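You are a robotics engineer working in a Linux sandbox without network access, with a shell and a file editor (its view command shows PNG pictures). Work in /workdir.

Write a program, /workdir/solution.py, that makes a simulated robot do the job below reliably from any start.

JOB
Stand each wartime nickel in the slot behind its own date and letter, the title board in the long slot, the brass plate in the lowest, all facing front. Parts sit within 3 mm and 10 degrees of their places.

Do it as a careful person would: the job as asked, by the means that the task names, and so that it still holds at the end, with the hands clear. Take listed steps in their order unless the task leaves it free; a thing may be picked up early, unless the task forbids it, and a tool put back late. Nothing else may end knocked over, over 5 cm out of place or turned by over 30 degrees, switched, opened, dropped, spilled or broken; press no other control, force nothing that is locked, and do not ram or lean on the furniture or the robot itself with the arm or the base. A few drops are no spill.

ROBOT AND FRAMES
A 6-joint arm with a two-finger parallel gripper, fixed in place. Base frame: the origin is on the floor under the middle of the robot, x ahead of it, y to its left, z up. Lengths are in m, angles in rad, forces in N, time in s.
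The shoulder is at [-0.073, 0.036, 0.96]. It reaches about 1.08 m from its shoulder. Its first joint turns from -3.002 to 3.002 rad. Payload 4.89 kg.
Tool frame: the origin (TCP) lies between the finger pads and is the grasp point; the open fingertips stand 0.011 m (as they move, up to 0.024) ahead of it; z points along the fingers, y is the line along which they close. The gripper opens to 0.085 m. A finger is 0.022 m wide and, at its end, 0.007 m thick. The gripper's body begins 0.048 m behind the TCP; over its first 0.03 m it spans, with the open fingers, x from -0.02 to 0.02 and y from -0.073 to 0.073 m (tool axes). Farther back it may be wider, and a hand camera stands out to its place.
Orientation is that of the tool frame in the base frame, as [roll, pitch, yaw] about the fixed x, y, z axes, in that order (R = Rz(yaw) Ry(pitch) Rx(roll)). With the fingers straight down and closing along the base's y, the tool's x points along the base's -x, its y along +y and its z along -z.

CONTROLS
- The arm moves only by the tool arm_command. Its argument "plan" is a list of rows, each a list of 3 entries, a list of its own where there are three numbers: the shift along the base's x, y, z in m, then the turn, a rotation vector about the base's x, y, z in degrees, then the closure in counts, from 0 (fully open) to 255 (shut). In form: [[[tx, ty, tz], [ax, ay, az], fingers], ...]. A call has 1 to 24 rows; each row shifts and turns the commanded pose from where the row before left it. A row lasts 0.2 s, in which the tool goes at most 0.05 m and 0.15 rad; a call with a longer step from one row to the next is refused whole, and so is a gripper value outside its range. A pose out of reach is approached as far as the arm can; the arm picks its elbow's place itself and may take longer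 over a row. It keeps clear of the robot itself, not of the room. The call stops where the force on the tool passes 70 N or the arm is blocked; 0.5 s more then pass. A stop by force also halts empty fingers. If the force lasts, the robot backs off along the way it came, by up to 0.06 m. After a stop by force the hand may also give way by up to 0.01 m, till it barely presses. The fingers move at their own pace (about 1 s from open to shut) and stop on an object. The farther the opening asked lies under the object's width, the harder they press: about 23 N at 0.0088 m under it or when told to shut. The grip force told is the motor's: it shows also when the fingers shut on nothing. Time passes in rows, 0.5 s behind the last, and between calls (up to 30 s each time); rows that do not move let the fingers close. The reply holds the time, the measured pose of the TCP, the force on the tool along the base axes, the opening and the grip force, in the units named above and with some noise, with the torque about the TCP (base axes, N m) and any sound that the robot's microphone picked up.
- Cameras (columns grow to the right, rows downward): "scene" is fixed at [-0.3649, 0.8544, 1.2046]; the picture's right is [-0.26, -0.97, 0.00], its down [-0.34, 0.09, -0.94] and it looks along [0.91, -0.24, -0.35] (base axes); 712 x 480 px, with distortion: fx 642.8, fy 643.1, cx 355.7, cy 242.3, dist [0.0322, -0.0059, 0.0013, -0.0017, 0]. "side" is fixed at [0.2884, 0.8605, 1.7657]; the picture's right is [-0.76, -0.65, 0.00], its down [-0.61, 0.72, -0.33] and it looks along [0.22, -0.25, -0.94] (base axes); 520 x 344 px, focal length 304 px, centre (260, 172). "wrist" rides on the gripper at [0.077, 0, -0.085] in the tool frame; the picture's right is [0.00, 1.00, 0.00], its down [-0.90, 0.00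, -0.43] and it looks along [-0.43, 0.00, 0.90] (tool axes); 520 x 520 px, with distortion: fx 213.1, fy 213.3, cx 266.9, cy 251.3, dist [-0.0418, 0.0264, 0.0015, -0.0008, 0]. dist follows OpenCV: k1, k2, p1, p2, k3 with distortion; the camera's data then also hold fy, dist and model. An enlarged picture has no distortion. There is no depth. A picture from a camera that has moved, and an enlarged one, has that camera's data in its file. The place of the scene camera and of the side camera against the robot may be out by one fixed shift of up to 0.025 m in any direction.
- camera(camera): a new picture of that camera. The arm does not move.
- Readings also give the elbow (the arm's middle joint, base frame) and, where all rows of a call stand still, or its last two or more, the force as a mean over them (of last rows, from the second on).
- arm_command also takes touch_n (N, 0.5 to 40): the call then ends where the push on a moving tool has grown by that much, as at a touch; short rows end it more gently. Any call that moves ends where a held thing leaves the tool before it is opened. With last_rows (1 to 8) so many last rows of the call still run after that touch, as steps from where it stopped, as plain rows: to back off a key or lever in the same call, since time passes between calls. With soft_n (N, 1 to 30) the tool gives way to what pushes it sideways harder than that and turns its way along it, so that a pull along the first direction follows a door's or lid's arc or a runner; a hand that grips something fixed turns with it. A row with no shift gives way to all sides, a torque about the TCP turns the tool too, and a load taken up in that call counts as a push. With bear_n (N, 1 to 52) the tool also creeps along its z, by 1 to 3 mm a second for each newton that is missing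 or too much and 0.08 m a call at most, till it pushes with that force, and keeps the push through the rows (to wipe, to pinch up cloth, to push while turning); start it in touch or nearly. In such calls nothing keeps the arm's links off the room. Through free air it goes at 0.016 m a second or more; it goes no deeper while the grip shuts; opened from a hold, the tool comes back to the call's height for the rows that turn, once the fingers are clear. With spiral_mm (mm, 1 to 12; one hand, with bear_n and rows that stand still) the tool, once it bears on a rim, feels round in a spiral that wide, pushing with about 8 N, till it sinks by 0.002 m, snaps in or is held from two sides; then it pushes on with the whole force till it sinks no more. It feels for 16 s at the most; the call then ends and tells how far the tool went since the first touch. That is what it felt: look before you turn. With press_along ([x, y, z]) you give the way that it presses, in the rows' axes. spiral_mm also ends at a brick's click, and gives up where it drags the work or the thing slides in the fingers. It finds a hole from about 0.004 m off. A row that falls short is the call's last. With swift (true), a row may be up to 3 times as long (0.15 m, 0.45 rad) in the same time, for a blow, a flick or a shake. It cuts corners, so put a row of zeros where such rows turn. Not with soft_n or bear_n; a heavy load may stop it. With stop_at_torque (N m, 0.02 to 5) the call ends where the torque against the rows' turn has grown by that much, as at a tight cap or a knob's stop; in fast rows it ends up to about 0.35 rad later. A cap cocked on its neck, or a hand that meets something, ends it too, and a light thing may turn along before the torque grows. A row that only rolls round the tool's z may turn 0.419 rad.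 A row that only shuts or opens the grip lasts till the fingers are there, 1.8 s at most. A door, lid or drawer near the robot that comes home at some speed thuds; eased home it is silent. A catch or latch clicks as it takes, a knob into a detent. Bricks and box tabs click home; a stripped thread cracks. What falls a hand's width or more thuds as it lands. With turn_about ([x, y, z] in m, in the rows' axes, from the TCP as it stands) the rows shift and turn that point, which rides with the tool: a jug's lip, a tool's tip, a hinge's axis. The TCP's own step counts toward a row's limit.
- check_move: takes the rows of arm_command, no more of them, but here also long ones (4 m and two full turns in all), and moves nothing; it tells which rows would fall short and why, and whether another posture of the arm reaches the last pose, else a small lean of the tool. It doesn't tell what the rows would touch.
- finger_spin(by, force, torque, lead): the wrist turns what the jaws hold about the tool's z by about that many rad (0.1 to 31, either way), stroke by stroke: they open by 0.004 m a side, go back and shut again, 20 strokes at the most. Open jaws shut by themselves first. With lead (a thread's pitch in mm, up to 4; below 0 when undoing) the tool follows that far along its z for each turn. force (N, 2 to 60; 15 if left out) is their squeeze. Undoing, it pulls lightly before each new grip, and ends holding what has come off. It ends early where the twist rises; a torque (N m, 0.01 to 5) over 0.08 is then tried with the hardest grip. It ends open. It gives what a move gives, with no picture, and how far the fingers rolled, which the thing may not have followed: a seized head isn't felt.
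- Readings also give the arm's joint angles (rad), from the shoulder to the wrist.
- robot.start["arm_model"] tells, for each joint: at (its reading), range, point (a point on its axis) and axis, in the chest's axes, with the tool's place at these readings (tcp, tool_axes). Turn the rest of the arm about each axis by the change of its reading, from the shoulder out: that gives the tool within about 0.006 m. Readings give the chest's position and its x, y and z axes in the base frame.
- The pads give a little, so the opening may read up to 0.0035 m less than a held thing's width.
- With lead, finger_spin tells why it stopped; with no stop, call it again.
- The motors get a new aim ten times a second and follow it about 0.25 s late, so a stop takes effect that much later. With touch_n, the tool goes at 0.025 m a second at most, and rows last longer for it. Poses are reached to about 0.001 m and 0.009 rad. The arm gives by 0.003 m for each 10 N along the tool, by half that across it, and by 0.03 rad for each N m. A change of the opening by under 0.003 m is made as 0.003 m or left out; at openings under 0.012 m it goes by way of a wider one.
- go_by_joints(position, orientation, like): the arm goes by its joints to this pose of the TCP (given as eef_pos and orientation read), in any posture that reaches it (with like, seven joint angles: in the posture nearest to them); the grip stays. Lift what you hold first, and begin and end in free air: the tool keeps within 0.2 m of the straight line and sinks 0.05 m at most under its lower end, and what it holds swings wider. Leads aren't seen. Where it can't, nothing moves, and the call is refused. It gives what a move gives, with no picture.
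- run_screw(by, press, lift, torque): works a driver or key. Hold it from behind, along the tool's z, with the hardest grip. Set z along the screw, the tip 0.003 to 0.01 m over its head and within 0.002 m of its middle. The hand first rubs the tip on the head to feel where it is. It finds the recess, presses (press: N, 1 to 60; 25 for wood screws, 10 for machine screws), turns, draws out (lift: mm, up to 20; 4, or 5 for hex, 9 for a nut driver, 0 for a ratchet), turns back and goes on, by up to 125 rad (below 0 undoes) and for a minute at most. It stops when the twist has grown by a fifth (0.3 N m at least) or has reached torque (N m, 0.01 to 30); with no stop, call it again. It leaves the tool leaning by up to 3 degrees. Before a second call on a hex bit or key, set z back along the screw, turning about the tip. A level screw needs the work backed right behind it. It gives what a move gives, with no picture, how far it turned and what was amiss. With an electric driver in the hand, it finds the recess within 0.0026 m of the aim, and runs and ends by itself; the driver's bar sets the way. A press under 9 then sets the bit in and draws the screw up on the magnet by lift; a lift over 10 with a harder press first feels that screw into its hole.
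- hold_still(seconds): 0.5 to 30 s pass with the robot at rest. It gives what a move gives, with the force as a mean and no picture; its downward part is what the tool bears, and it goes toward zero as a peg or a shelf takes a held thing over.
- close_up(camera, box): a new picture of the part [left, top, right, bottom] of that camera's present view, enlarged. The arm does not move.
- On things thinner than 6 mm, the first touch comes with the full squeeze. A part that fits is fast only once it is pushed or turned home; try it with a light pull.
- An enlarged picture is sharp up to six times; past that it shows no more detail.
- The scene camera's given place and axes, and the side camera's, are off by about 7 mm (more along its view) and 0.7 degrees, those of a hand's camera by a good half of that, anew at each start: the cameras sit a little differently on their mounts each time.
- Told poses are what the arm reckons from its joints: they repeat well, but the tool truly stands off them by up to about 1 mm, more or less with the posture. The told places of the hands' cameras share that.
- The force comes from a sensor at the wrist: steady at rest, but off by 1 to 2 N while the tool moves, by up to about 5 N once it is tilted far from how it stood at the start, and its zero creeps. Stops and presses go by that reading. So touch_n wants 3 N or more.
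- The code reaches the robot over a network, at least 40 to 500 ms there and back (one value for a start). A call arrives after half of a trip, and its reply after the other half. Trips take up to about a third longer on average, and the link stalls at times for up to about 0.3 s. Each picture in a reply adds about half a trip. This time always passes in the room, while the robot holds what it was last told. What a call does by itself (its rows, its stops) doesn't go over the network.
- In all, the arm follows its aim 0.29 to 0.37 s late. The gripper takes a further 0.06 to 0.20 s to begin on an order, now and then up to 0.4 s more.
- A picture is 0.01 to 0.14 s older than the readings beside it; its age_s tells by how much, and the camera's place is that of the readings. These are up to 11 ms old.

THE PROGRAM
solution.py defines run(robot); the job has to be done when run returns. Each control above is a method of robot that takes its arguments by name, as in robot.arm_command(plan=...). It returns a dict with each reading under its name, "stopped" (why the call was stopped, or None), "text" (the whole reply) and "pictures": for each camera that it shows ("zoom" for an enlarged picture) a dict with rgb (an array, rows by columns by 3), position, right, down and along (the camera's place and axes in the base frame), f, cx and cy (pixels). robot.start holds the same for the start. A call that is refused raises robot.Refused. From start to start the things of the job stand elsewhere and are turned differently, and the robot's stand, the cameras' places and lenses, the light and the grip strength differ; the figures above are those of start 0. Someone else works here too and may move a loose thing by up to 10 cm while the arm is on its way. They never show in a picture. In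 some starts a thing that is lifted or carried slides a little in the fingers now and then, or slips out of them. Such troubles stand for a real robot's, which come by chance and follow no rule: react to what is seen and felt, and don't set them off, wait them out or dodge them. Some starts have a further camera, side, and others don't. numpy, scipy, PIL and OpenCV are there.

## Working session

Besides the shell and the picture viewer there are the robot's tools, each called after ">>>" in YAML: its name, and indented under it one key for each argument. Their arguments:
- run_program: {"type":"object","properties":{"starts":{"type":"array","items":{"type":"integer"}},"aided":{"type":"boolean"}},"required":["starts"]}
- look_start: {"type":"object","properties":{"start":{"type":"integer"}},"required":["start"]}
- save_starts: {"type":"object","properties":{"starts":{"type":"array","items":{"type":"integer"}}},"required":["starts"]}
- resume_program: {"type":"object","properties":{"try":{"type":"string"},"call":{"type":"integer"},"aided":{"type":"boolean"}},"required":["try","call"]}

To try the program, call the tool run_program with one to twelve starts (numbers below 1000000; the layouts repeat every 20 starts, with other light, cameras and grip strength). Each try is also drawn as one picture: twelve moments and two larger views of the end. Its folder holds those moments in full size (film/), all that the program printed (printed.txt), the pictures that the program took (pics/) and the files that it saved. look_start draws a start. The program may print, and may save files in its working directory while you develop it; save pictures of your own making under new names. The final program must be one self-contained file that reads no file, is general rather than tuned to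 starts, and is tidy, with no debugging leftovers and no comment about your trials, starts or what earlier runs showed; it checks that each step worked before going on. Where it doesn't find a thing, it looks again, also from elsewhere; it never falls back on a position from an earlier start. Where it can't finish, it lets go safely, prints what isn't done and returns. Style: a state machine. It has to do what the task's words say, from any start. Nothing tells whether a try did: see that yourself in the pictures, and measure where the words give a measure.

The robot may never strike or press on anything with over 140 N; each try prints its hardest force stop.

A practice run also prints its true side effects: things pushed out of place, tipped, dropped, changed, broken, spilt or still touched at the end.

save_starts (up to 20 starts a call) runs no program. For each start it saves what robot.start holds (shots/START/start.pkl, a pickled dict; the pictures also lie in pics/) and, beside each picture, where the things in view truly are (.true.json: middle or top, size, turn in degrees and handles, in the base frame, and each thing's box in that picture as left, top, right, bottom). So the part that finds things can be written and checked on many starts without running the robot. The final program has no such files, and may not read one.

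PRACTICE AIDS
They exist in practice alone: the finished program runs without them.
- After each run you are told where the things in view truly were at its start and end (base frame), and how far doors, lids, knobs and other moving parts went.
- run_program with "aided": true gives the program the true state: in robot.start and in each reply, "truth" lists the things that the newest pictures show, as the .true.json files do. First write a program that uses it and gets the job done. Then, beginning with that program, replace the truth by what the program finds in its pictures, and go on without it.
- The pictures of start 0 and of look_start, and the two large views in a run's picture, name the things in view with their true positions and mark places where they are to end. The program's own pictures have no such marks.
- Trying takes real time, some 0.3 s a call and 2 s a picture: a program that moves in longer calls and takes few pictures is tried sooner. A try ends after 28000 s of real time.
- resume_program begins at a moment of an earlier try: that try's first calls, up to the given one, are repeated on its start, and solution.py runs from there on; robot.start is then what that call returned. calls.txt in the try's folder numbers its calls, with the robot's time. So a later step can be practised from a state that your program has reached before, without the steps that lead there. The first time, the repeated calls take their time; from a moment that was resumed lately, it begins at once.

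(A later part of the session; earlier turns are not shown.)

>>> run_program:
  starts: [0,6,4,5]
  aided: true

```text
start 0: the program ran to its end; ended at 849 s after 416 calls; force stops 0; side effects: none; picture: runs/012_start0/film.png
truly, at the start (base frame, m): stepped coin stand middle [0.515, 0.667, 0.795], turned -49.0 degrees; wartime nickel holder middle [0.675, 0.543, 0.793], turned -43.0 degrees; wartime nickel holder middle [0.271, 0.825, 0.793], turned -44.0 degrees; wartime nickel holder middle [0.688, 0.44, 0.793], turned -43.0 degrees; wartime nickel holder middle [0.26, 0.928, 0.793], turned -44.0 degrees; wartime nickel holder middle [0.374, 0.816, 0.793], turned -44.0 degrees; wartime nickel holder middle [0.733, 0.488, 0.793], turned -43.0 degrees; wartime nickel holder middle [0.214, 0.881, 0.793], turned -44.0 degrees; wartime nickel holder middle [0.63, 0.495, 0.793], turned -43.0 degrees; wartime nickel holder middle [0.746, 0.385, 0.793], turned -43.0 degrees; wartime nickel holder middle [0.328, 0.769, 0.793], turned -44.0 degrees; wartime nickel holder middle [0.317, 0.872, 0.793], turned -44.0 degrees; title board middle [0.782, 0.539, 0.81], turned -43.0 degrees; brass plate middle [0.366, 0.922, 0.782], turned -44.0 degrees
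truly, at the end (base frame, m): stepped coin stand middle [0.514, 0.667, 0.795], turned -49.0 degrees; wartime nickel holder middle [0.418, 0.709, 0.806], turned -50.0 degrees; wartime nickel holder middle [0.459, 0.661, 0.806], turned -49.0 degrees; wartime nickel holder middle [0.5, 0.613, 0.806], turned -49.0 degrees; wartime nickel holder middle [0.54, 0.565, 0.806], turned -50.0 degrees; wartime nickel holder middle [0.454, 0.741, 0.826], turned -50.0 degrees; wartime nickel holder middle [0.495, 0.692, 0.826], turned -50.0 degrees; wartime nickel holder middle [0.536, 0.644, 0.826], turned -50.0 degrees; wartime nickel holder middle [0.577, 0.597, 0.826], turned -50.0 degrees; wartime nickel holder middle [0.511, 0.747, 0.846], turned -50.0 degrees; wartime nickel holder middle [0.552, 0.7, 0.846], turned -50.0 degrees; wartime nickel holder middle [0.593, 0.652, 0.846], turned -50.0 degrees; title board middle [0.58, 0.723, 0.854], turned -50.0 degrees; brass plate middle [0.448, 0.61, 0.78], turned -49.0 degrees; first nickel board middle [0.318, 0.873, 0.768], turned -44.0 degrees; second nickel board middle [0.734, 0.489, 0.774], turned -44.0 degrees
truly, parts that move: scale tare button slides from 0 (shut) to 2 (open) mm: -0 at the start, -0 to -0 on the way, -0 at the end
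All parts stand in their slots.

start 6: the program ran to its end; ended at 1606 s after 688 calls; force stops 0; side effects: none; picture: runs/012_start6/film.png
truly, at the start (base frame, m): stepped coin stand middle [0.635, 0.682, 0.796], turned -155.0 degrees; wartime nickel holder middle [0.752, 0.46, 0.793], turned -56.0 degrees; wartime nickel holder middle [0.274, 0.791, 0.793], turned -47.0 degrees; wartime nickel holder middle [0.741, 0.356, 0.793], turned -56.0 degrees; wartime nickel holder middle [0.268, 0.894, 0.793], turned -47.0 degrees; wartime nickel holder middle [0.377, 0.777, 0.793], turned -47.0 degrees; wartime nickel holder middle [0.796, 0.393, 0.793], turned -56.0 degrees; wartime nickel holder middle [0.22, 0.849, 0.793], turned -47.0 degrees; wartime nickel holder middle [0.697, 0.423, 0.793], turned -56.0 degrees; wartime nickel holder middle [0.786, 0.29, 0.793], turned -56.0 degrees; wartime nickel holder middle [0.329, 0.732, 0.793], turned -47.0 degrees; wartime nickel holder middle [0.323, 0.836, 0.793], turned -47.0 degrees; title board middle [0.854, 0.432, 0.81], turned -56.0 degrees; brass plate middle [0.374, 0.883, 0.782], turned -47.0 degrees
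truly, at the end (base frame, m): stepped coin stand middle [0.635, 0.683, 0.796], turned -155.0 degrees; wartime nickel holder middle [0.701, 0.764, 0.808], turned -155.0 degrees; wartime nickel holder middle [0.644, 0.737, 0.807], turned -155.0 degrees; wartime nickel holder middle [0.586, 0.711, 0.807], turned -155.0 degrees; wartime nickel holder middle [0.53, 0.684, 0.806], turned -155.0 degrees; wartime nickel holder middle [0.721, 0.721, 0.828], turned -155.0 degrees; wartime nickel holder middle [0.664, 0.694, 0.827], turned -155.0 degrees; wartime nickel holder middle [0.607, 0.667, 0.827], turned -155.0 degrees; wartime nickel holder middle [0.55, 0.64, 0.826], turned -155.0 degrees; wartime nickel holder middle [0.713, 0.664, 0.848], turned -155.0 degrees; wartime nickel holder middle [0.656, 0.637, 0.847], turned -155.0 degrees; wartime nickel holder middle [0.598, 0.61, 0.847], turned -155.0 degrees; title board middle [0.671, 0.605, 0.856], turned -155.0 degrees; brass plate middle [0.598, 0.762, 0.781], turned -155.0 degrees; nickel middle [0.742, 0.881, 0.763], turned -45.0 degrees; nickel middle [0.698, 0.929, 0.763], turned 35.0 degrees
truly, parts that move: scale power button slides from 0 (shut) to 2 (open) mm: -0 at the start, -0 to -0 on the way, -0 at the end
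Not done: brass plate

start 4: the program ran to its end; ended at 1243 s after 591 calls; force stops 0; side effects: none; picture: runs/012_start4/film.png
truly, at the start (base frame, m): stepped coin stand middle [0.487, 0.62, 0.795], turned -52.0 degrees; wartime nickel holder middle [0.654, 0.463, 0.793], turned -42.0 degrees; wartime nickel holder middle [0.237, 0.825, 0.793], turned -51.0 degrees; wartime nickel holder middle [0.669, 0.361, 0.793], turned -42.0 degrees; wartime nickel holder middle [0.238, 0.929, 0.793], turned -51.0 degrees; wartime nickel holder middle [0.339, 0.805, 0.793], turned -51.0 degrees; wartime nickel holder middle [0.713, 0.41, 0.793], turned -42.0 degrees; wartime nickel holder middle [0.187, 0.887, 0.793], turned -51.0 degrees; wartime nickel holder middle [0.609, 0.414, 0.793], turned -42.0 degrees; wartime nickel holder middle [0.728, 0.307, 0.793], turned -42.0 degrees; wartime nickel holder middle [0.288, 0.763, 0.793], turned -51.0 degrees; wartime nickel holder middle [0.289, 0.867, 0.793], turned -51.0 degrees; title board middle [0.76, 0.462, 0.81], turned -42.0 degrees; brass plate middle [0.343, 0.911, 0.782], turned -51.0 degrees
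truly, at the end (base frame, m): stepped coin stand middle [0.483, 0.622, 0.795], turned -52.0 degrees; wartime nickel holder middle [0.389, 0.668, 0.806], turned -52.0 degrees; wartime nickel holder middle [0.428, 0.619, 0.806], turned -52.0 degrees; wartime nickel holder middle [0.467, 0.569, 0.806], turned -52.0 degrees; wartime nickel holder middle [0.505, 0.519, 0.806], turned -52.0 degrees; wartime nickel holder middle [0.427, 0.698, 0.826], turned -52.0 degrees; wartime nickel holder middle [0.466, 0.648, 0.826], turned -52.0 degrees; wartime nickel holder middle [0.504, 0.598, 0.826], turned -52.0 degrees; wartime nickel holder middle [0.543, 0.549, 0.826], turned -52.0 degrees; wartime nickel holder middle [0.484, 0.702, 0.846], turned -52.0 degrees; wartime nickel holder middle [0.522, 0.653, 0.846], turned -52.0 degrees; wartime nickel holder middle [0.561, 0.603, 0.846], turned -52.0 degrees; title board middle [0.551, 0.675, 0.854], turned -52.0 degrees; brass plate middle [0.414, 0.568, 0.78], turned -51.0 degrees; first nickel board middle [0.29, 0.868, 0.768], turned -51.0 degrees; second nickel board middle [0.714, 0.411, 0.774], turned -42.0 degrees
All parts stand in their slots.

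start 5: the program ran to its end; ended at 2435 s after 1065 calls; force stops 0; side effects: wn plate on the floor; picture: runs/012_start5/film.png
truly, at the start (base frame, m): stepped coin stand middle [0.441, 0.602, 0.795], turned -46.0 degrees; wartime nickel holder middle [0.639, 0.436, 0.793], turned -56.0 degrees; wartime nickel holder middle [0.216, 0.764, 0.793], turned -44.0 degrees; wartime nickel holder middle [0.629, 0.333, 0.793], turned -56.0 degrees; wartime nickel holder middle [0.205, 0.867, 0.793], turned -44.0 degrees; wartime nickel holder middle [0.319, 0.755, 0.793], turned -44.0 degrees; wartime nickel holder middle [0.684, 0.37, 0.793], turned -56.0 degrees; wartime nickel holder middle [0.158, 0.819, 0.793], turned -44.0 degrees; wartime nickel holder middle [0.584, 0.399, 0.793], turned -56.0 degrees; wartime nickel holder middle [0.675, 0.267, 0.793], turned -56.0 degrees; wartime nickel holder middle [0.273, 0.708, 0.793], turned -44.0 degrees; wartime nickel holder middle [0.262, 0.811, 0.793], turned -44.0 degrees; title board middle [0.742, 0.41, 0.81], turned -56.0 degrees; brass plate middle [0.311, 0.861, 0.782], turned -44.0 degrees; first nickel board middle [0.263, 0.812, 0.768], turned -44.0 degrees
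truly, at the end (base frame, m): stepped coin stand middle [0.434, 0.603, 0.795], turned -46.0 degrees; wartime nickel holder middle [0.335, 0.638, 0.806], turned -45.0 degrees; wartime nickel holder middle [0.379, 0.593, 0.806], turned -45.0 degrees; wartime nickel holder middle [0.423, 0.549, 0.806], turned -46.0 degrees; wartime nickel holder middle [0.467, 0.504, 0.806], turned -46.0 degrees; wartime nickel holder middle [0.369, 0.672, 0.826], turned -45.0 degrees; wartime nickel holder middle [0.413, 0.627, 0.826], turned -45.0 degrees; wartime nickel holder middle [0.457, 0.582, 0.826], turned -45.0 degrees; wartime nickel holder middle [0.501, 0.537, 0.826], turned -45.0 degrees; wartime nickel holder middle [0.425, 0.683, 0.846], turned -46.0 degrees; wartime nickel holder middle [0.469, 0.638, 0.846], turned -46.0 degrees; wartime nickel holder middle [0.514, 0.593, 0.846], turned -45.0 degrees; title board middle [0.495, 0.663, 0.854], turned -45.0 degrees; brass plate middle [0.306, 0.114, 0.002], turned -2.0 degrees; first nickel board middle [0.256, 0.805, 0.768], turned -44.0 degrees; second nickel board middle [0.682, 0.369, 0.774], turned -55.0 degrees
truly, parts that move: scale tare button slides from 0 (shut) to 2 (open) mm: -0 at the start, -0 to -0 on the way, -0 at the end
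Not done: brass plate
```

```bash
cd /workdir; grep -v -E "sight_part|^\[.*\] (insert|verify)" runs/012_start0/dev.txt | cut -c1-170 | head -90
```

```text
[0-2 t5 c1.4] find_stand   err[-7.2 -0.5 -2.5] yaw0.1 tilt0/0 [510.1 672.2 757.5] -48.90
[2-14 t32 c4.4] calibrate  mount[-5.6  2.3 -3.6  3.3 -1.6 11.9] table 0.7616 err[-1.6 -0.2  1.5] yaw-0.5 tilt0/0 [513.7 668.1 761.6] -49.48
[14-18 t48 c5.6] survey  missing []
[20-26 t73 c0.2] take 1945 D F cost=0.0 z=[ 0.  0. -1.] tilt=1 spare=104 w=0.0064
[27-29 t78 c0.6] sight_slot 1945 D  err[-2.1 -0.3  1.4] yaw-0.5 tilt0/0 [513.4 668.5 761.4] -49.50
    push 12N gap -0.2 at[-0.1 -0.3 -0.2] rot[ 0.2 -0.4 -0.1] [1.0, 0.3, 12.1] [0.08, 0.06, 0.0]
    noted 1945 D placed=True seen1 [-0.1 -0.  -1.1] [-0.   0.4 -0.2] err[-1.2 -0.6  0.3] yaw0.3 tilt0/0
[39-49 t120 c0.2] take 1945 P F cost=0.0 z=[ 0.  0. -1.] tilt=1 spare=132 w=0.0064
[50-52 t126 c0.5] sight_slot 1945 P  err[-1.9 -0.6  1.3] yaw-0.5 tilt0/0 [513.2 668.1 761.3] -49.47
    push 12N gap -0.1 at[ 0.6 -0.  -0.1] rot[0.1 0.  0.1] [0.1, 1.2, 11.6] [0.04, 0.06, 0.02]
    noted 1945 P placed=True seen1 [-0.3 -0.1 -1.4] [-0.1  0.2 -0.1] err[-0.4 -0.1  0.3] yaw-0.5 tilt0/0
[66-75 t169 c0.1] take 1945 S F cost=0.0 z=[-0.1  0.  -1. ] tilt=7 spare=28 w=0.0064
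[76-78 t175 c0.3] sight_slot 1945 S  err[-1.8 -0.1  1.8] yaw-0.5 tilt0/0 [513.6 668.3 761.8] -49.50
    push 12N gap -0.1 at[ 0.8  0.3 -0.1] rot[ 0.2 -0.2 -0. ] [-0.4, -0.8, 12.4] [0.0, 0.24, 0.04]
    noted 1945 S placed=True seen1 [ 0.6 -0.1 -1.4] [-0.2  0.2 -0.1] err[-0.8 -0.2  0.2] yaw0.4 tilt0/0
[92-96 t211 c0.2] take 1942 P F cost=0.0 z=[ 0.  0. -1.] tilt=0 spare=99 w=0.0064
[97-99 t216 c0.6] sight_slot 1942 P  err[-1.8 -0.9  1.4] yaw-0.5 tilt0/0 [513.  667.8 761.4] -49.48
    push 12N gap -0.4 at[ 0.8  0.2 -0.4] rot[-0.2 -0.2 -0. ] [-0.5, -1.7, 12.1] [-0.15, 0.07, 0.02]
    noted 1942 P placed=True seen1 [-0.3 -0.1 -1.2] [-0.1  0.3 -0.1] err[-0.8 -0.3  0. ] yaw0.3 tilt0/0
[110-116 t256 c0.1] take 1942 S F cost=0.0 z=[ 0.  0. -1.] tilt=0 spare=69 w=0.0064
[117-119 t261 c0.3] sight_slot 1942 S  err[-1.8 -0.4  1.4] yaw-0.5 tilt0/0 [513.5 668.1 761.4] -49.50
   STOP 121 insert stopped in row 4: the held thing left the tool; the commanded pose is now the measured one [459.  662.7 915.8] [0.6, 0.5, -0.2]
   TEXT 121 heard: thud
[121-121 t266 c0.0] lose 1942 S 
[121-121 t266 c0.0] choose 1942 S 1942 S
    noted 1942 S placed=True seen2 [ 0.8 -1.2  0.7] [-1.   0.6  0.3] err[-1.3 -1.6  2.1] yaw-0.2 tilt1/0
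[121-130 t287 c0.9] search 1942 S 
[132-139 t311 c0.1] take 1943 P F cost=0.0 z=[ 0.  0. -1.] tilt=0 spare=154 w=0.0064
[140-142 t317 c0.5] sight_slot 1943 P  err[-1.6 -0.5  1.3] yaw-0.5 tilt0/0 [513.6 668.  761.3] -49.50
    push 12N gap 8.4 at[0.4 0.5 8.4] rot[ 0.2 -0.6 -0. ] [0.4, 0.6, 12.4] [-0.02, 0.15, 0.01]
[151-153 t341 c0.5] sight_slot 1943 P  err[-1.6 -0.2  1.3] yaw-0.5 tilt0/0 [513.8 668.1 761.3] -49.51
    push 12N gap 8.4 at[0.6 0.7 8.4] rot[-0.2 -0.5 -0.3] [0.4, 0.7, 12.2] [-0.09, 0.07, 0.02]
    push 19N gap 17.5 at[ 0.2 -4.3 17.5] rot[-0.5 -0.2 -0.2] [0.4, -0.2, 19.2] [-0.16, 0.04, 0.01]
    push 12N gap 8.5 at[0.2 0.6 8.5] rot[-1.  -0.1  0.1] [0.6, -0.1, 12.2] [-0.11, 0.1, 0.02]
[161-171 t376 c0.2] feel_about 1943 P 
    noted 1943 P placed=True seen1 [ 0.1  0.  -0.3] [-0.4  0.1 -0. ] err[-1.  -0.4  0.8] yaw-0.8 tilt0/0
[177-181 t398 c0.1] take 1943 D F cost=0.0 z=[-0.4  0.  -0.9] tilt=22 spare=22 w=0.0064
[182-184 t404 c0.6] sight_slot 1943 D  err[-1.7 -0.   1.9] yaw-0.8 tilt0/0 [512.9 668.4 761.9] -49.82
    push 12N gap -0.7 at[ 0.5  0.2 -0.7] rot[ 0.1 -0.1  0. ] [2.7, 1.6, 11.3] [-0.01, 0.25, 0.11]
    noted 1943 D placed=True seen1 [ 1.1 -0.  -1.1] [-0.3  0.2 -0.1] err[-0.8  0.1  0.5] yaw0.1 tilt0/0
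[198-209 t452 c0.2] take 1943 S F cost=0.0 z=[ 0.  0. -1.] tilt=0 spare=45 w=0.0064
[210-212 t458 c0.3] sight_slot 1943 S  err[-1.4 -0.2  1.6] yaw-0.7 tilt0/0 [512.9 668.  761.6] -49.74
[215-217 t473 c0.4] sight_slot 1943 S  err[-1.3 -0.2  1.4] yaw-0.8 tilt0/0 [513.  667.9 761.4] -49.78
    push 12N gap -0.4 at[-0.1  0.2 -0.4] rot[-0.2 -0.1  0.1] [0.4, 0.0, 12.3] [-0.04, 0.2, 0.04]
    noted 1943 S placed=True seen1 [-0.4 -0.  -0.4] [-0.3  0.1 -0.1] err[-0.2 -0.7  0.8] yaw0.1 tilt0/0
[227-235 t511 c0.2] take 1944 P F cost=0.0 z=[ 0.  0. -1.] tilt=1 spare=89 w=0.0064
[236-238 t516 c0.5] sight_slot 1944 P  err[-1.3 -0.4  1.5] yaw-0.8 tilt0/0 [512.8 667.8 761.5] -49.79
    push 12N gap -0.1 at[ 0.2 -0.1 -0.1] rot[ 0.1 -0.5  0.1] [-0.4, 0.6, 12.3] [0.0, 0.17, 0.01]
    noted 1944 P placed=True seen1 [-0.4 -0.1 -1.2] [-0.1  0.2 -0.1] err[-1.3  0.   0.1] yaw0.2 tilt0/0
[252-264 t563 c0.1] take 1944 D F cost=0.0 z=[ 0.  0. -1.] tilt=0 spare=26 w=0.0064
[265-267 t569 c0.4] sight_slot 1944 D  err[-1.6  0.2  1.6] yaw-0.8 tilt0/0 [513.1 668.3 761.6] -49.82
    push 12N gap -0.4 at[-0.2  0.  -0.4] rot[-0.3  0.1 -0.1] [-0.1, 1.2, 13.4] [-0.09, 0.22, 0.0]
    noted 1944 D placed=True seen1 [ 0.3 -0.1 -1.6] [ 0.1  0.3 -0.1] err[-1.5  0.3 -0.1] yaw0.1 tilt0/0
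[281-292 t614 c0.2] take 1944 S F cost=0.0 z=[ 0.  0. -1.] tilt=0 spare=167 w=0.0064
[293-295 t620 c0.5] sight_slot 1944 S  err[-1.4  0.5  1.7] yaw-0.8 tilt0/0 [513.4 668.4 761.7] -49.81
    push 12N gap -0.4 at[ 0.3  0.1 -0.4] rot[ 0.1 -0.1  0.1] [1.2, 0.5, 10.3] [0.0, 0.09, 0.02]
    noted 1944 S placed=True seen1 [-0.3 -0.1 -1.3] [-0.1  0.3 -0.1] err[-0.9 -0.3  0.4] yaw0.2 tilt0/0
[306-314 t657 c0.1] take title board F cost=0.0 z=[ 0.  0. -1.] tilt=0 spare=16 w=0.0061
[315-317 t663 c0.3] sight_slot title board  err[-1.7 -0.   1.5] yaw-0.8 tilt0/0 [512.8 668.3 761.5] -49.80
    push 12N gap -1.4 at[ 0.8 -0.1 -1.4] rot[-0.   0.1  0.3] [0.0, 0.5, 10.7] [0.01, 0.13, 0.01]
    noted title board placed=True seen1 [ 0.4  0.1 -1.6] [-0.1  0.1 -0. ] err[-0.9 -0.9 -0.7] yaw0.2 tilt0/0
[331-343 t712 c0.2] take brass plate E cost=0.0 z=[ 0.   0.4 -0.9] tilt=23 spare=34 w=0.0699
   STOP 344 lift stopped in row 3: the held thing left the tool; the commanded pose is now the measured one [361.9 919.8 816.4] [-1.1, -0.8, 0.3]
[343-344 t713 c0.0] lift brass plate 
[344-344 t713 c0.0] lose brass plate 
[344-344 t713 c0.0] choose brass plate brass plate
    outline 0.73 [366.  922.7 782.6]
    noted brass plate placed=False seen0 at[366.  922.7 782.6] up-0.07 err[-1.2  1.2  0.6] yaw-1.4 tilt4/0
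[344-353 t729 c4.1] search brass plate 
[353-361 t753 c0.1] take brass plate C cost=7.5 z=[ 0.   0.5 -0.9] tilt=34 spare=67 w=0.0699
[362-364 t759 c0.5] sight_slot brass plate  err[-2.   0.   1.6] yaw-0.8 tilt0/0 [512.6 668.6 761.6] -49.78
    push 7N gap 4.1 at[-0.1  0.9  4.4] rot[0.9 1.8 0.3] [1.2, -2.1, 5.1] [0.32, 0.1, 0.1]
[371-373 t780 c0.3] sight_slot brass plate  err[-1.7 -0.1  1.5] yaw-0.8 tilt0/0 [512.7 668.3 761.5] -49.77
    push 7N gap 7.7 at[-0.2  0.6  7.8] rot[ 0.6  0.4 -0.4] [-0.1, -1.3, 5.4] [0.22, 0.0, 0.03]
    push 11N gap 7.6 at[ 0.4 -5.1  7.9] rot[ 1.5 -0.   0.2] [0.0, 0.1, 10.9] [0.18, -0.19, 0.13]
    push 7N gap 5.5 at[0.2 0.3 5.5] rot[ 0.1  2.4 -0. ] [0.4, -2.0, 4.5] [0.23, 0.05, 0.08]
    push 7N gap 1.2 at[2.3 1.2 1.2] rot[ 0.   0.2 -0.5] [-0.5, -3.1, -2.9] [0.09, -0.11, 0.1]
[382-403 t832 c0.2] feel_about brass plate 
    noted brass plate placed=True seen1 [ 1.1  0.6 -1.6] [0.1 0.5 0.2] err[-1.6  0.   0.3] yaw-0.5 tilt1/0
[407-407 t837 c0.0] choose brass plate brass plate
    noted 1942 P placed=True seen1 [-0.1 -0.1 -2. ] [-0.   0.3 -0.1] err[-2.2  0.4 -0.3] yaw0.2 tilt1/0
    noted 1942 S placed=True seen1 [ 0.1 -0.  -1.6] [-0.1  0.1  0. ] err[-2.1  0.3 -0.2] yaw-0.7 tilt1/0
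    noted 1943 P placed=True seen1 [ 0.3 -0.  -1.5] [-0.1 -0.  -0.1] err[-2.   0.  -0.3] yaw-0.8 tilt0/0
    noted 1943 D placed=True seen1 [-0.1 -0.  -0.7] [-0.2  0.2 -0.1] err[-1.9  0.5  0.2] yaw0.2 tilt1/0
    noted 1943 S placed=True seen1 [-0.9 -0.  -0.6] [-0.2  0.1 -0. ] err[-1.8  0.5  0.9] yaw0.2 tilt1/0
    noted 1944 P placed=True seen1 [-0.8 -0.  -1.4] [-0.1  0.4 -0. ] err[-2.5  0.9 -0.2] yaw0.3 tilt1/0
    noted 1944 D placed=True seen1 [-0.1 -0.  -1.4] [-0.1  0.2 -0.1] err[-2.   0.6 -0.4] yaw0.2 tilt1/0
    noted 1944 S placed=True seen1 [ 0.4 -0.  -1.3] [-0.1 -0.  -0.1] err[-0.9 -0.3 -0.6] yaw0.2 tilt0/0
    noted 1945 P placed=True seen1 [-0.7 -0.  -0.8] [-0.1  0.3 -0. ] err[-2.2  1.2  0.4] yaw0.3 tilt1/0
    noted 1945 D placed=True seen1 [-0.1 -0.  -0.7] [-0.1  0.2 -0. ] err[-1.1  0.3  0.3] yaw0.3 tilt1/0
```

```bash
cd /workdir && wc -l src/*.py && ls runs
```

```text
  211 src/a_model.py
  246 src/b_vision.py
  196 src/b_vision2.py
  243 src/c_arm.py
  130 src/d_plan.py
  191 src/e_room.py
  480 src/f_job.py
   68 src/zz_dev.py
 1765 total
002_start1
003_start0
004_start15
005_start15
006_start15
007_start15
008_start0
009_start0
010_start1
010_start2
010_start3
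010_start4
010_start5
010_start7
011_start11
011_start12
011_start16
011_start2
011_start8
011_start9
012_start0
012_start4
012_start5
012_start6
```

```bash
cd /workdir && cat src/a_model.py && cat src/c_arm.py
```

```text
"""Stands the wartime nickels, the title board and the brass plate in the stepped stand.

The hand camera finds every thing by its lettering. It is first calibrated on the stand's
labels; each part is then sighted, gripped, carried, lowered by touch and checked.
Poses are 4x4 matrices, lengths are in metres. A part's and the stand's x runs along the
lettering, y to the back and z up.
"""
import base64
import functools
import itertools
import math

import cv2
import numpy as np
from scipy.optimize import least_squares, linear_sum_assignment
from scipy.spatial.transform import Rotation

MM = 0.001
DEG = math.pi / 180
UP = np.array([0.0, 0.0, 1.0])


# ---------------------------------------------------------------- poses

def pose(position=(0, 0, 0), rotation=np.eye(3)):
    result = np.eye(4)
    result[:3, :3] = rotation
    result[:3, 3] = position
    return result


def turn(vector):
    return pose(rotation=cv2.Rodrigues(np.array(vector, float))[0])


def upright(position, yaw):
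    return pose(position) @ turn(UP * yaw)


def inverse(frame):
    return pose(-frame[:3, 3] @ frame[:3, :3], frame[:3, :3].T)


def shifted(frame, shift):
    return pose(shift) @ frame


def carry(frame, points):
    """The points as the frame, or each of several frames, places them."""
    origin = frame[:3, 3] if frame.ndim == 2 else frame[..., None, :3, 3]
    return np.asarray(points) @ frame[..., :3, :3].swapaxes(-1, -2) + origin


def nudged(frame, change):
    """The frame shifted by change[:3] and turned by change[3:], both in its own axes."""
    return frame @ pose(change[:3]) @ turn(change[3:6])


def turn_between(first, second):
    return Rotation.from_matrix(second[:3, :3] @ first[:3, :3].T).as_rotvec()


def angle_between(first, second):
    return float(np.linalg.norm(turn_between(first, second)))


def distance(first, second):
    return float(np.linalg.norm(first[:3, 3] - second[:3, 3]))


def bearing(vector):
    return math.atan2(vector[1], vector[0])


def heading(angle):
    return np.array([math.cos(angle), math.sin(angle), 0.0])


def lattice(size, count):
    """Points that fill a box of that size, so many along each edge."""
    return np.array(list(itertools.product(np.linspace(-0.5, 0.5, count), repeat=3))) * size


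def corners(size):
    return lattice(size, 2)


# ---------------------------------------------------------------- the things

# One-bit picture of the lettering at 0.2 mm a pixel: the pieces of the dates and the plate's
# words in the top row, the title board's words below.
LETTERING = """
@SHEET@
"""
SHEET = cv2.imdecode(np.frombuffer(base64.b64decode(LETTERING), np.uint8), 0) / np.float32(255)
SHEET_PITCH = 0.2 * MM
DATES = ["1942 P", "1942 S", "1943 P", "1943 D", "1943 S", "1944 P", "1944 D", "1944 S",
         "1945 P", "1945 D", "1945 S"]
FACE = pose(rotation=[[1, 0, 0], [0, 0, -1], [0, 1, 0]])
QUARTER_TURNS = [turn([0, quarter * math.pi / 2, 0]) for quarter in range(4)]
HALF_TURNS = [np.eye(4), turn(UP * math.pi)]


class Print:
    """Lettering on a thing: its picture, its place there and the tone in which it is bright."""

    def __init__(self, ink, width, place, tone, date=None):
        self.ink, self.place, self.tone, self.date = ink, place, tone, date
        self.size = np.array([width, width * ink.shape[0] / ink.shape[1]])

    def picture(self, pitch, blur=0.7):
        cols, rows = np.round(self.size / pitch).astype(int)
        step = pitch * self.ink.shape[1] / self.size[0]
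        soft = cv2.GaussianBlur(self.ink, (0, 0), blur * step)
        across, down = np.array(self.ink.shape[::-1]) - 1 - step * np.array([cols - 1, rows - 1])
        grid = np.array([[step, 0, across / 2], [0, step, down / 2]])
        return cv2.warpAffine(soft, grid, (cols, rows), borderMode=cv2.BORDER_REPLICATE,
                              flags=cv2.INTER_LINEAR | cv2.WARP_INVERSE_MAP)


def date_ink(date):
    """The date set from its pieces. Dates are printed to one width, so a wide D shrinks them."""
    digit, letter = 105 + 40 * "2345".index(date[3]), 265 + 50 * "PDS".index(date[5])
    ink = np.zeros((60, 210), np.float32)
    ink[5:55, 5:110] = SHEET[:50, :105]
    ink[5:55, 110:150] = SHEET[:50, digit:digit + 40]
    ink[5:55, 160:210] = SHEET[:50, letter:letter + 50]
    scale = 0.9846 if date[5] == "D" else 1.0
    return cv2.warpAffine(ink, np.array([[scale, 0, 6.5 * (1 - scale)],
                                         [0, scale, 29.5 * (1 - scale)]]), (210, 60))


DATE_INK = {date: date_ink(date) for date in DATES}
DATE_INK[None] = np.mean(list(DATE_INK.values()), axis=0)


class Kind:
    """A sort of part: its size, how deep its slot is and how high its rest on the tray."""

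    def __init__(self, size, slot_depth, rest_height, overlap, lean):
        self.size = np.array(size) * MM
        self.slot_depth, self.rest_height = slot_depth * MM, rest_height * MM
        self.overlap, self.lean = overlap * MM, lean * DEG
        self.spins = QUARTER_TURNS if size[0] == size[2] else QUARTER_TURNS[::2]

    def face_print(self, ink, width, x, z, tone):
        place = pose([x * MM, -self.size[1] / 2, z * MM]) @ FACE
        return Print(ink, width * MM, place, tone)


HOLDER = Kind((50, 6, 50), 9, 9, 25, 3.0)
TITLE = Kind((160, 6, 85), 19, 20, 28, 2.0)
PLATE = Kind((70, 4, 28), 8, 9, 13, 4.0)
TRAY_SIZE = np.array([240, 200, 8]) * MM
BACK_REST = np.array([0, 68, 0]) * MM


def holder_prints(date):
    return [HOLDER.face_print(DATE_INK[date], 43.0, 0, 16.5, "white")]


TITLE_PRINTS = [TITLE.face_print(SHEET[52:115, 0:355], 71, -32.5, 27.8, "gold"),
                TITLE.face_print(SHEET[52:115, 355:680], 65, 35.5, 27.8, "gold"),
                TITLE.face_print(SHEET[137:197, 160:520], 72, 0, 11.1, "gold")]
PLATE_PRINTS = [PLATE.face_print(SHEET[:50, 415:715], 60, 0, 3.5, "dark")]

STAND_SIZE = np.array([260, 200, 70]) * MM
STEPS = [(-100 * MM, 14 * MM), (-72 * MM, 30 * MM), (-24 * MM, 50 * MM), (24 * MM, 70 * MM)]
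LABELS = np.array([[63 * (k - (count - 1) / 2), -60.75 + 48 * row, 30.3 + 20 * row]
                   for row, count in enumerate((4, 4, 3)) for k in range(count)]) * MM
LABEL_SIZE = np.array([46, 15]) * MM
LABEL_TO_SLOT = np.array([0, 15, -0.3]) * MM
LONG_SLOT = np.array([0, 86.1, 70]) * MM
LOWEST_SLOT = np.array([0, -87.7, 14]) * MM


def label_print(index, date):
    return Print(DATE_INK[date], 42 * MM, pose(LABELS[index]), "dark", date)


class Part:
    """A thing to be stood, and what is known of it."""

    def __init__(self, name, kind, prints, mouth=None):
        self.name, self.kind, self.prints = name, kind, prints
        self.mouth = mouth      # the mouth of its own slot, in the stand's frame
        self.rest = None        # its frame as it stood on its tray
        self.pose = None        # its frame as last seen, or None while it is missing
        self.last = None        # its frame before it went missing
        self.berth = None       # its frame in the stand's, while it is in a slot there
        self.shade = None
        self.moved = False
        self.placed = False
        self.attempts = 0
        self.searches = 0
        self.barred = []        # grasps that have failed on it

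    def berth_at(self, mouth, spin=np.eye(4)):
        """The part's frame in the stand's, when it is stood in that slot and turned so."""
        height = np.abs(spin[2, :3]) @ self.kind.size
        return shifted(spin, mouth + UP * (height / 2 - self.kind.slot_depth))

    @property
    def seat(self):
        return self.berth_at(self.mouth)

    def mislay(self):
        if self.pose is not None:
            self.last = self.pose
        self.pose, self.berth, self.placed = None, None, False


# ---------------------------------------------------------------- the arm

FULL_OPENING = 85.3 * MM
HALF_FINGER = 11 * MM
LINK_RADIUS = 50 * MM
ROLL_LIMIT = 2.98
LEAST_SPARE = 3 * MM
ROOMY = 5 * MM
DOWNWARD = pose(rotation=np.diag([1.0, -1.0, -1.0]))
CAMERA = pose([0.077, 0, -0.085], [[0, -0.9036, -0.4283], [1, 0, 0], [0, -0.4283, 0.9036]])


class Slipped(Exception):
    """The held part has left the fingers."""


def tool_pose(position, yaw, tilt=(0, 0, 0)):
    """Fingers down with the camera toward yaw, then tipped by the rotation vector tilt."""
    return pose(position) @ turn(tilt) @ turn(UP * yaw) @ DOWNWARD


def yaw_and_tilt(tool):
    axis = np.cross(-UP, tool[:3, 2])
    sine = np.linalg.norm(axis)
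    tilt = axis / max(sine, 1e-9) * math.atan2(sine, -tool[2, 2])
    return bearing(turn(-tilt)[:3, :3] @ tool[:3, 0]), tilt


def fingertip(opening):
    """How far the fingertips stand ahead of the TCP at that opening."""
    return math.sqrt(0.0575 ** 2 - (opening / 2 - 0.0057) ** 2) - 0.033


@functools.cache
def hand_points(opening):
    """Points on the outside of the hand, in the tool frame."""
    tip, half = fingertip(opening) / MM, opening / 2 / MM
    outer = [(11, half + 6.5, tip), (11, half + 12.5, tip - 7), (11, half + 12.5, tip - 39),
             (14, half + 28, tip - 44), (14, half + 32.5, tip - 51),
             (14, 62 + 0.16 * half, -65 - 0.5 * half)]
    pad = [(11, half, tip), (11, half, tip - 37.5)]
    links = [(20, half + 12, tip - 44), (20, 20, -80), (37.5, 20, -100)]
    palm = [(20, 15, -48), (20, 0, -48), (37.5, 0, -100)]
    lines = ((outer, (2, 6, 3, 2, 5)), (pad, (7,)), (links, (5, 3)), (palm, (2, 6)))
    sections = np.vstack([np.linspace(start, end, count, endpoint=False) for line, counts in lines
                          for start, end, count in zip(line, line[1:], counts)])
    points = [sections * [x, y, 1] for x in np.linspace(-1, 1, 5) for y in (-1, 1)]
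    points += [lattice([32, 26, 32], 3) + [82, 0, -98], lattice([24, 36, 40], 3) + [-42, 0, -100]]
    return np.vstack(points) * MM


def clearances(points, boxes, radius=0.0):
    """How far each set of balls keeps from the boxes (frame, size), up to ROOMY; below zero inside."""
    flat = np.ascontiguousarray(points.reshape(-1, 3).T, np.float32)
    low, high = flat.min(axis=1, initial=9), flat.max(axis=1, initial=-9)
    least = np.full(flat.shape[1], ROOMY, np.float32)
    for frame, size in boxes:
        half = size / 2 + radius
        extent = np.abs(frame[:3, :3]) @ half + ROOMY
        if (frame[:3, 3] > low - extent).all() and (frame[:3, 3] < high + extent).all():
            near = np.flatnonzero(flat[2] < np.float32(frame[2, 3] + extent[2]))
            back = inverse(frame).astype(np.float32)
            local = back[:3, :3] @ flat.take(near, axis=1) + back[:3, 3:]
            beyond = (np.abs(local) - np.float32(half)[:, None]).max(axis=0)
            least[near] = np.minimum(least[near], beyond)
    return least.reshape(points.shape[:-1]).min(axis=-1)


class Arm:
    """Moves the tool in rows and keeps track of the commanded and the measured pose."""

    def __init__(self, robot):
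        self.robot = robot
        model = robot.start["arm_model"]
        points, axes = np.array(model["point"]), np.array(model["axis"])
        self.base = np.array(robot.start["chest position"]) + points[0]
        self.length = sum(np.linalg.norm(np.cross(b - a, axes[1]))
                          for a, b in ((points[1], points[3]), (points[3], points[4])))
        self.offset = (points[6] - points[0]) @ axes[1]
        self.wrist = abs((points[6] - points[5]) @ axes[5])
        self.hand = (model["tcp"] - points[5]) @ axes[6]
        self.closure = 0
        self.held_width = None
        self.read(robot.start)
        self.aim = self.tool

    def read(self, reply):
        self.tool = pose(reply["eef_pos"],
                         Rotation.from_euler("xyz", reply["orientation"]).as_matrix())
        self.opening = reply["grip_width"]
        self.stopped = reply.get("stopped")
        if self.held_width is not None and self.opening < self.held_width - 1.5 * MM:
            self.held_width, self.aim = None, self.tool
            raise Slipped

    def wrist_at(self, tools):
        """The wrist's centre, the first joint's angle, its heading and the wrist link's way."""
        fingers = tools[..., :3, 2]
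        centre = tools[..., :3, 3] - self.hand * fingers
        x, y = centre[..., 0] - self.base[0], centre[..., 1] - self.base[1]
        swing = np.arctan2(y, x) - np.arcsin(np.minimum(1, self.offset / np.hypot(x, y)))
        radial = np.stack([np.cos(swing), np.sin(swing), 0 * swing], axis=-1)
        link = UP * (fingers * radial).sum(axis=-1, keepdims=True) - radial * fingers[..., 2:]
        return centre, swing, radial, link / (np.linalg.norm(link, axis=-1, keepdims=True) + 1e-9)

    def posture(self, tools):
        """The reach to spare, the first joint's angle and the last joint's at each tool pose."""
        centre, swing, radial, link = self.wrist_at(tools)
        joint = centre - self.wrist * link - self.base
        spare = self.length - np.hypot((joint * radial).sum(axis=-1), joint[..., 2])
        across, along = ((link * tools[..., :3, axis]).sum(axis=-1) for axis in (1, 0))
        return spare, swing, np.arctan2(across, -along)

    def spare(self, tools):
        """The reach to spare at each tool pose; below zero where the arm cannot take it."""
        spare, _, roll = self.posture(tools)
        return np.where((np.abs(roll) < ROLL_LIMIT) & (spare < 0.5), spare, -1.0)

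    def links(self, tools):
        """Points along the middle of the hand's body, the wrist and the forearm's end."""
        centre, _, radial, link = self.wrist_at(tools)
        joint = centre - self.wrist * link
        forearm = joint - self.offset * np.cross(UP, radial)
        chain = [tools[..., :3, 3] - 0.135 * tools[..., :3, 2], centre, joint, forearm,
                 0.7 * forearm + 0.3 * self.base]
        return np.concatenate([np.linspace(start, end, 4, axis=-2)
                               for start, end in zip(chain, chain[1:])], axis=-2)

    def outward(self, point):
        return heading(bearing(point - self.base))

    def drawn_in(self, tool, spare=LEAST_SPARE):
        """The pose, moved toward the robot as far as it takes to reach it."""
        for _ in range(20):
            lack = spare - self.posture(tool)[0]
            if lack < 0.1 * MM:
                break
            tool = shifted(tool, -lack * self.outward(tool[:3, 3]))
        return tool

    def path(self, start, goal, step):
        """Poses from start to goal, turning the way round that the wrist allows."""
        (yaw, tilt), (goal_yaw, goal_tilt) = yaw_and_tilt(start), yaw_and_tilt(goal)
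        (_, swing, roll), (_, goal_swing, goal_roll) = self.posture(start), self.posture(goal)
        sweep = goal_yaw - yaw
        sweep += math.tau * round((goal_swing - swing - goal_roll + roll - sweep) / math.tau)
        count = math.ceil(max(distance(start, goal) / step, 1,
                              (abs(sweep) + np.linalg.norm(goal_tilt - tilt)) / 0.135))
        return [tool_pose(start[:3, 3] + (goal - start)[:3, 3] * share,
                          yaw + sweep * share, tilt + (goal_tilt - tilt) * share)
                for share in np.arange(1, count + 1) / count]

    def move(self, *goals, step=0.04, rest=2, touch=None):
        """Goes through the goals and rests for some rows. Tells whether it got there."""
        poses = [self.aim]
        for start, goal in zip((self.aim, *goals), goals):
            for tool in map(self.drawn_in, self.path(start, goal, step)):
                poses += self.path(poses[-1], tool, 0.048)
        poses += [poses[-1]] * rest
        options = {"touch_n": touch} if touch else {}
        for first in range(0, len(poses) - 1, 24):
            stretch = poses[first:first + 25]
            rows = [[(b - a)[:3, 3].tolist(), np.degrees(turn_between(a, b)).tolist(), self.closure]
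                    for a, b in zip(stretch, stretch[1:])]
            self.read(self.robot.arm_command(plan=rows, **options))
            self.aim = stretch[-1]
            if (self.stopped or distance(self.aim, self.tool) > 6 * MM
                    or angle_between(self.aim, self.tool) > 3 * DEG):
                self.aim = self.tool
                return False
        return True

    def press(self, force):
        """Presses straight down with that force, giving way to the sides."""
        rows = [[[0, 0, 0], [0, 0, 0], self.closure]] * 12
        self.read(self.robot.arm_command(plan=rows, bear_n=force, soft_n=1, press_along=[0, 0, -1]))
        self.aim = self.tool

    def set_opening(self, opening):
        self.held_width = None
        self.closure = int(np.clip(round(255 * (1 - opening / FULL_OPENING)), 0, 255))

    def open(self, opening):
        self.set_opening(opening)
        self.move(rest=3)

    def grip(self, width):
        """Shuts the fingers. Tells whether they hold something of that width."""
        self.open(width - 12 * MM)
        if abs(self.opening - width) < 2.5 * MM:
            self.held_width = self.opening
        return self.held_width is not None

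    def settle(self, goal, point):
        """Trims the commanded pose until this point of the tool stands where the goal puts it."""
        for _ in range(4):
            error = carry(goal, point) - carry(self.tool, point)
            if np.linalg.norm(error[:2]) < 0.35 * MM and abs(error[2]) < 0.8 * MM:
                break
            if not self.move(shifted(self.aim, np.clip(0.85 * error, -2 * MM, 2 * MM)), rest=1):
                break


class Eye:
    """The hand camera: where to hold it, and its pictures."""

    def __init__(self, arm):
        self.arm = arm
        self.mount = np.zeros(6)
        picture = arm.robot.start["pictures"]["wrist"]
        self.focal, self.centre = picture["f"], np.array([picture["cx"], picture["cy"]])
        self.width = picture["rgb"].shape[0]

    def pixels(self, tool, points):
        local = carry(inverse(nudged(tool @ CAMERA, self.mount)), points)
        return self.centre + self.focal * local[:, :2] / np.maximum(local[:, 2:], 1 * MM)

    def look(self, points):
        """A picture enlarged around the points."""
        pixels = np.clip(self.pixels(self.arm.tool, points), 0, self.width)
        side = np.clip(1.06 * np.ptp(pixels, axis=0).max() + 6, self.width / 6, self.width)
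        low = np.clip((pixels.min(0) + pixels.max(0) - side) / 2, 0, self.width - side)
        box = [int(value) for value in (*low, *(low + side))]
        reply = self.arm.robot.close_up(camera="wrist", box=box)
        return View(reply["pictures"]["zoom"], self.mount)

    def vantage(self, place, points, like):
        """A tool pose near like in its turn, the camera near place and the points in clear view."""
        tilt = np.cross(self.arm.outward(place), UP)
        turns = [like] + [tool_pose(place, yaw * DEG, tilt * lean * DEG)
                          for yaw in range(0, 360, 20) for lean in (0, 15, 30)]
        best, least = self.arm.aim, math.inf
        for tool in turns:
            wanted = pose(place - tool[:3, :3] @ CAMERA[:3, 3], tool[:3, :3])
            tool = self.arm.drawn_in(wanted, 10 * MM)
            pixels = self.pixels(tool, points)
            hidden = np.maximum(np.maximum([20, 20] - pixels, pixels - [500, 268]), 0).max()
            cost = hidden / 10 + distance(tool, wanted) / 0.02 + angle_between(tool, like)
            if self.arm.spare(tool) > 0 and cost < least:
                best, least = tool, cost
        return best
```

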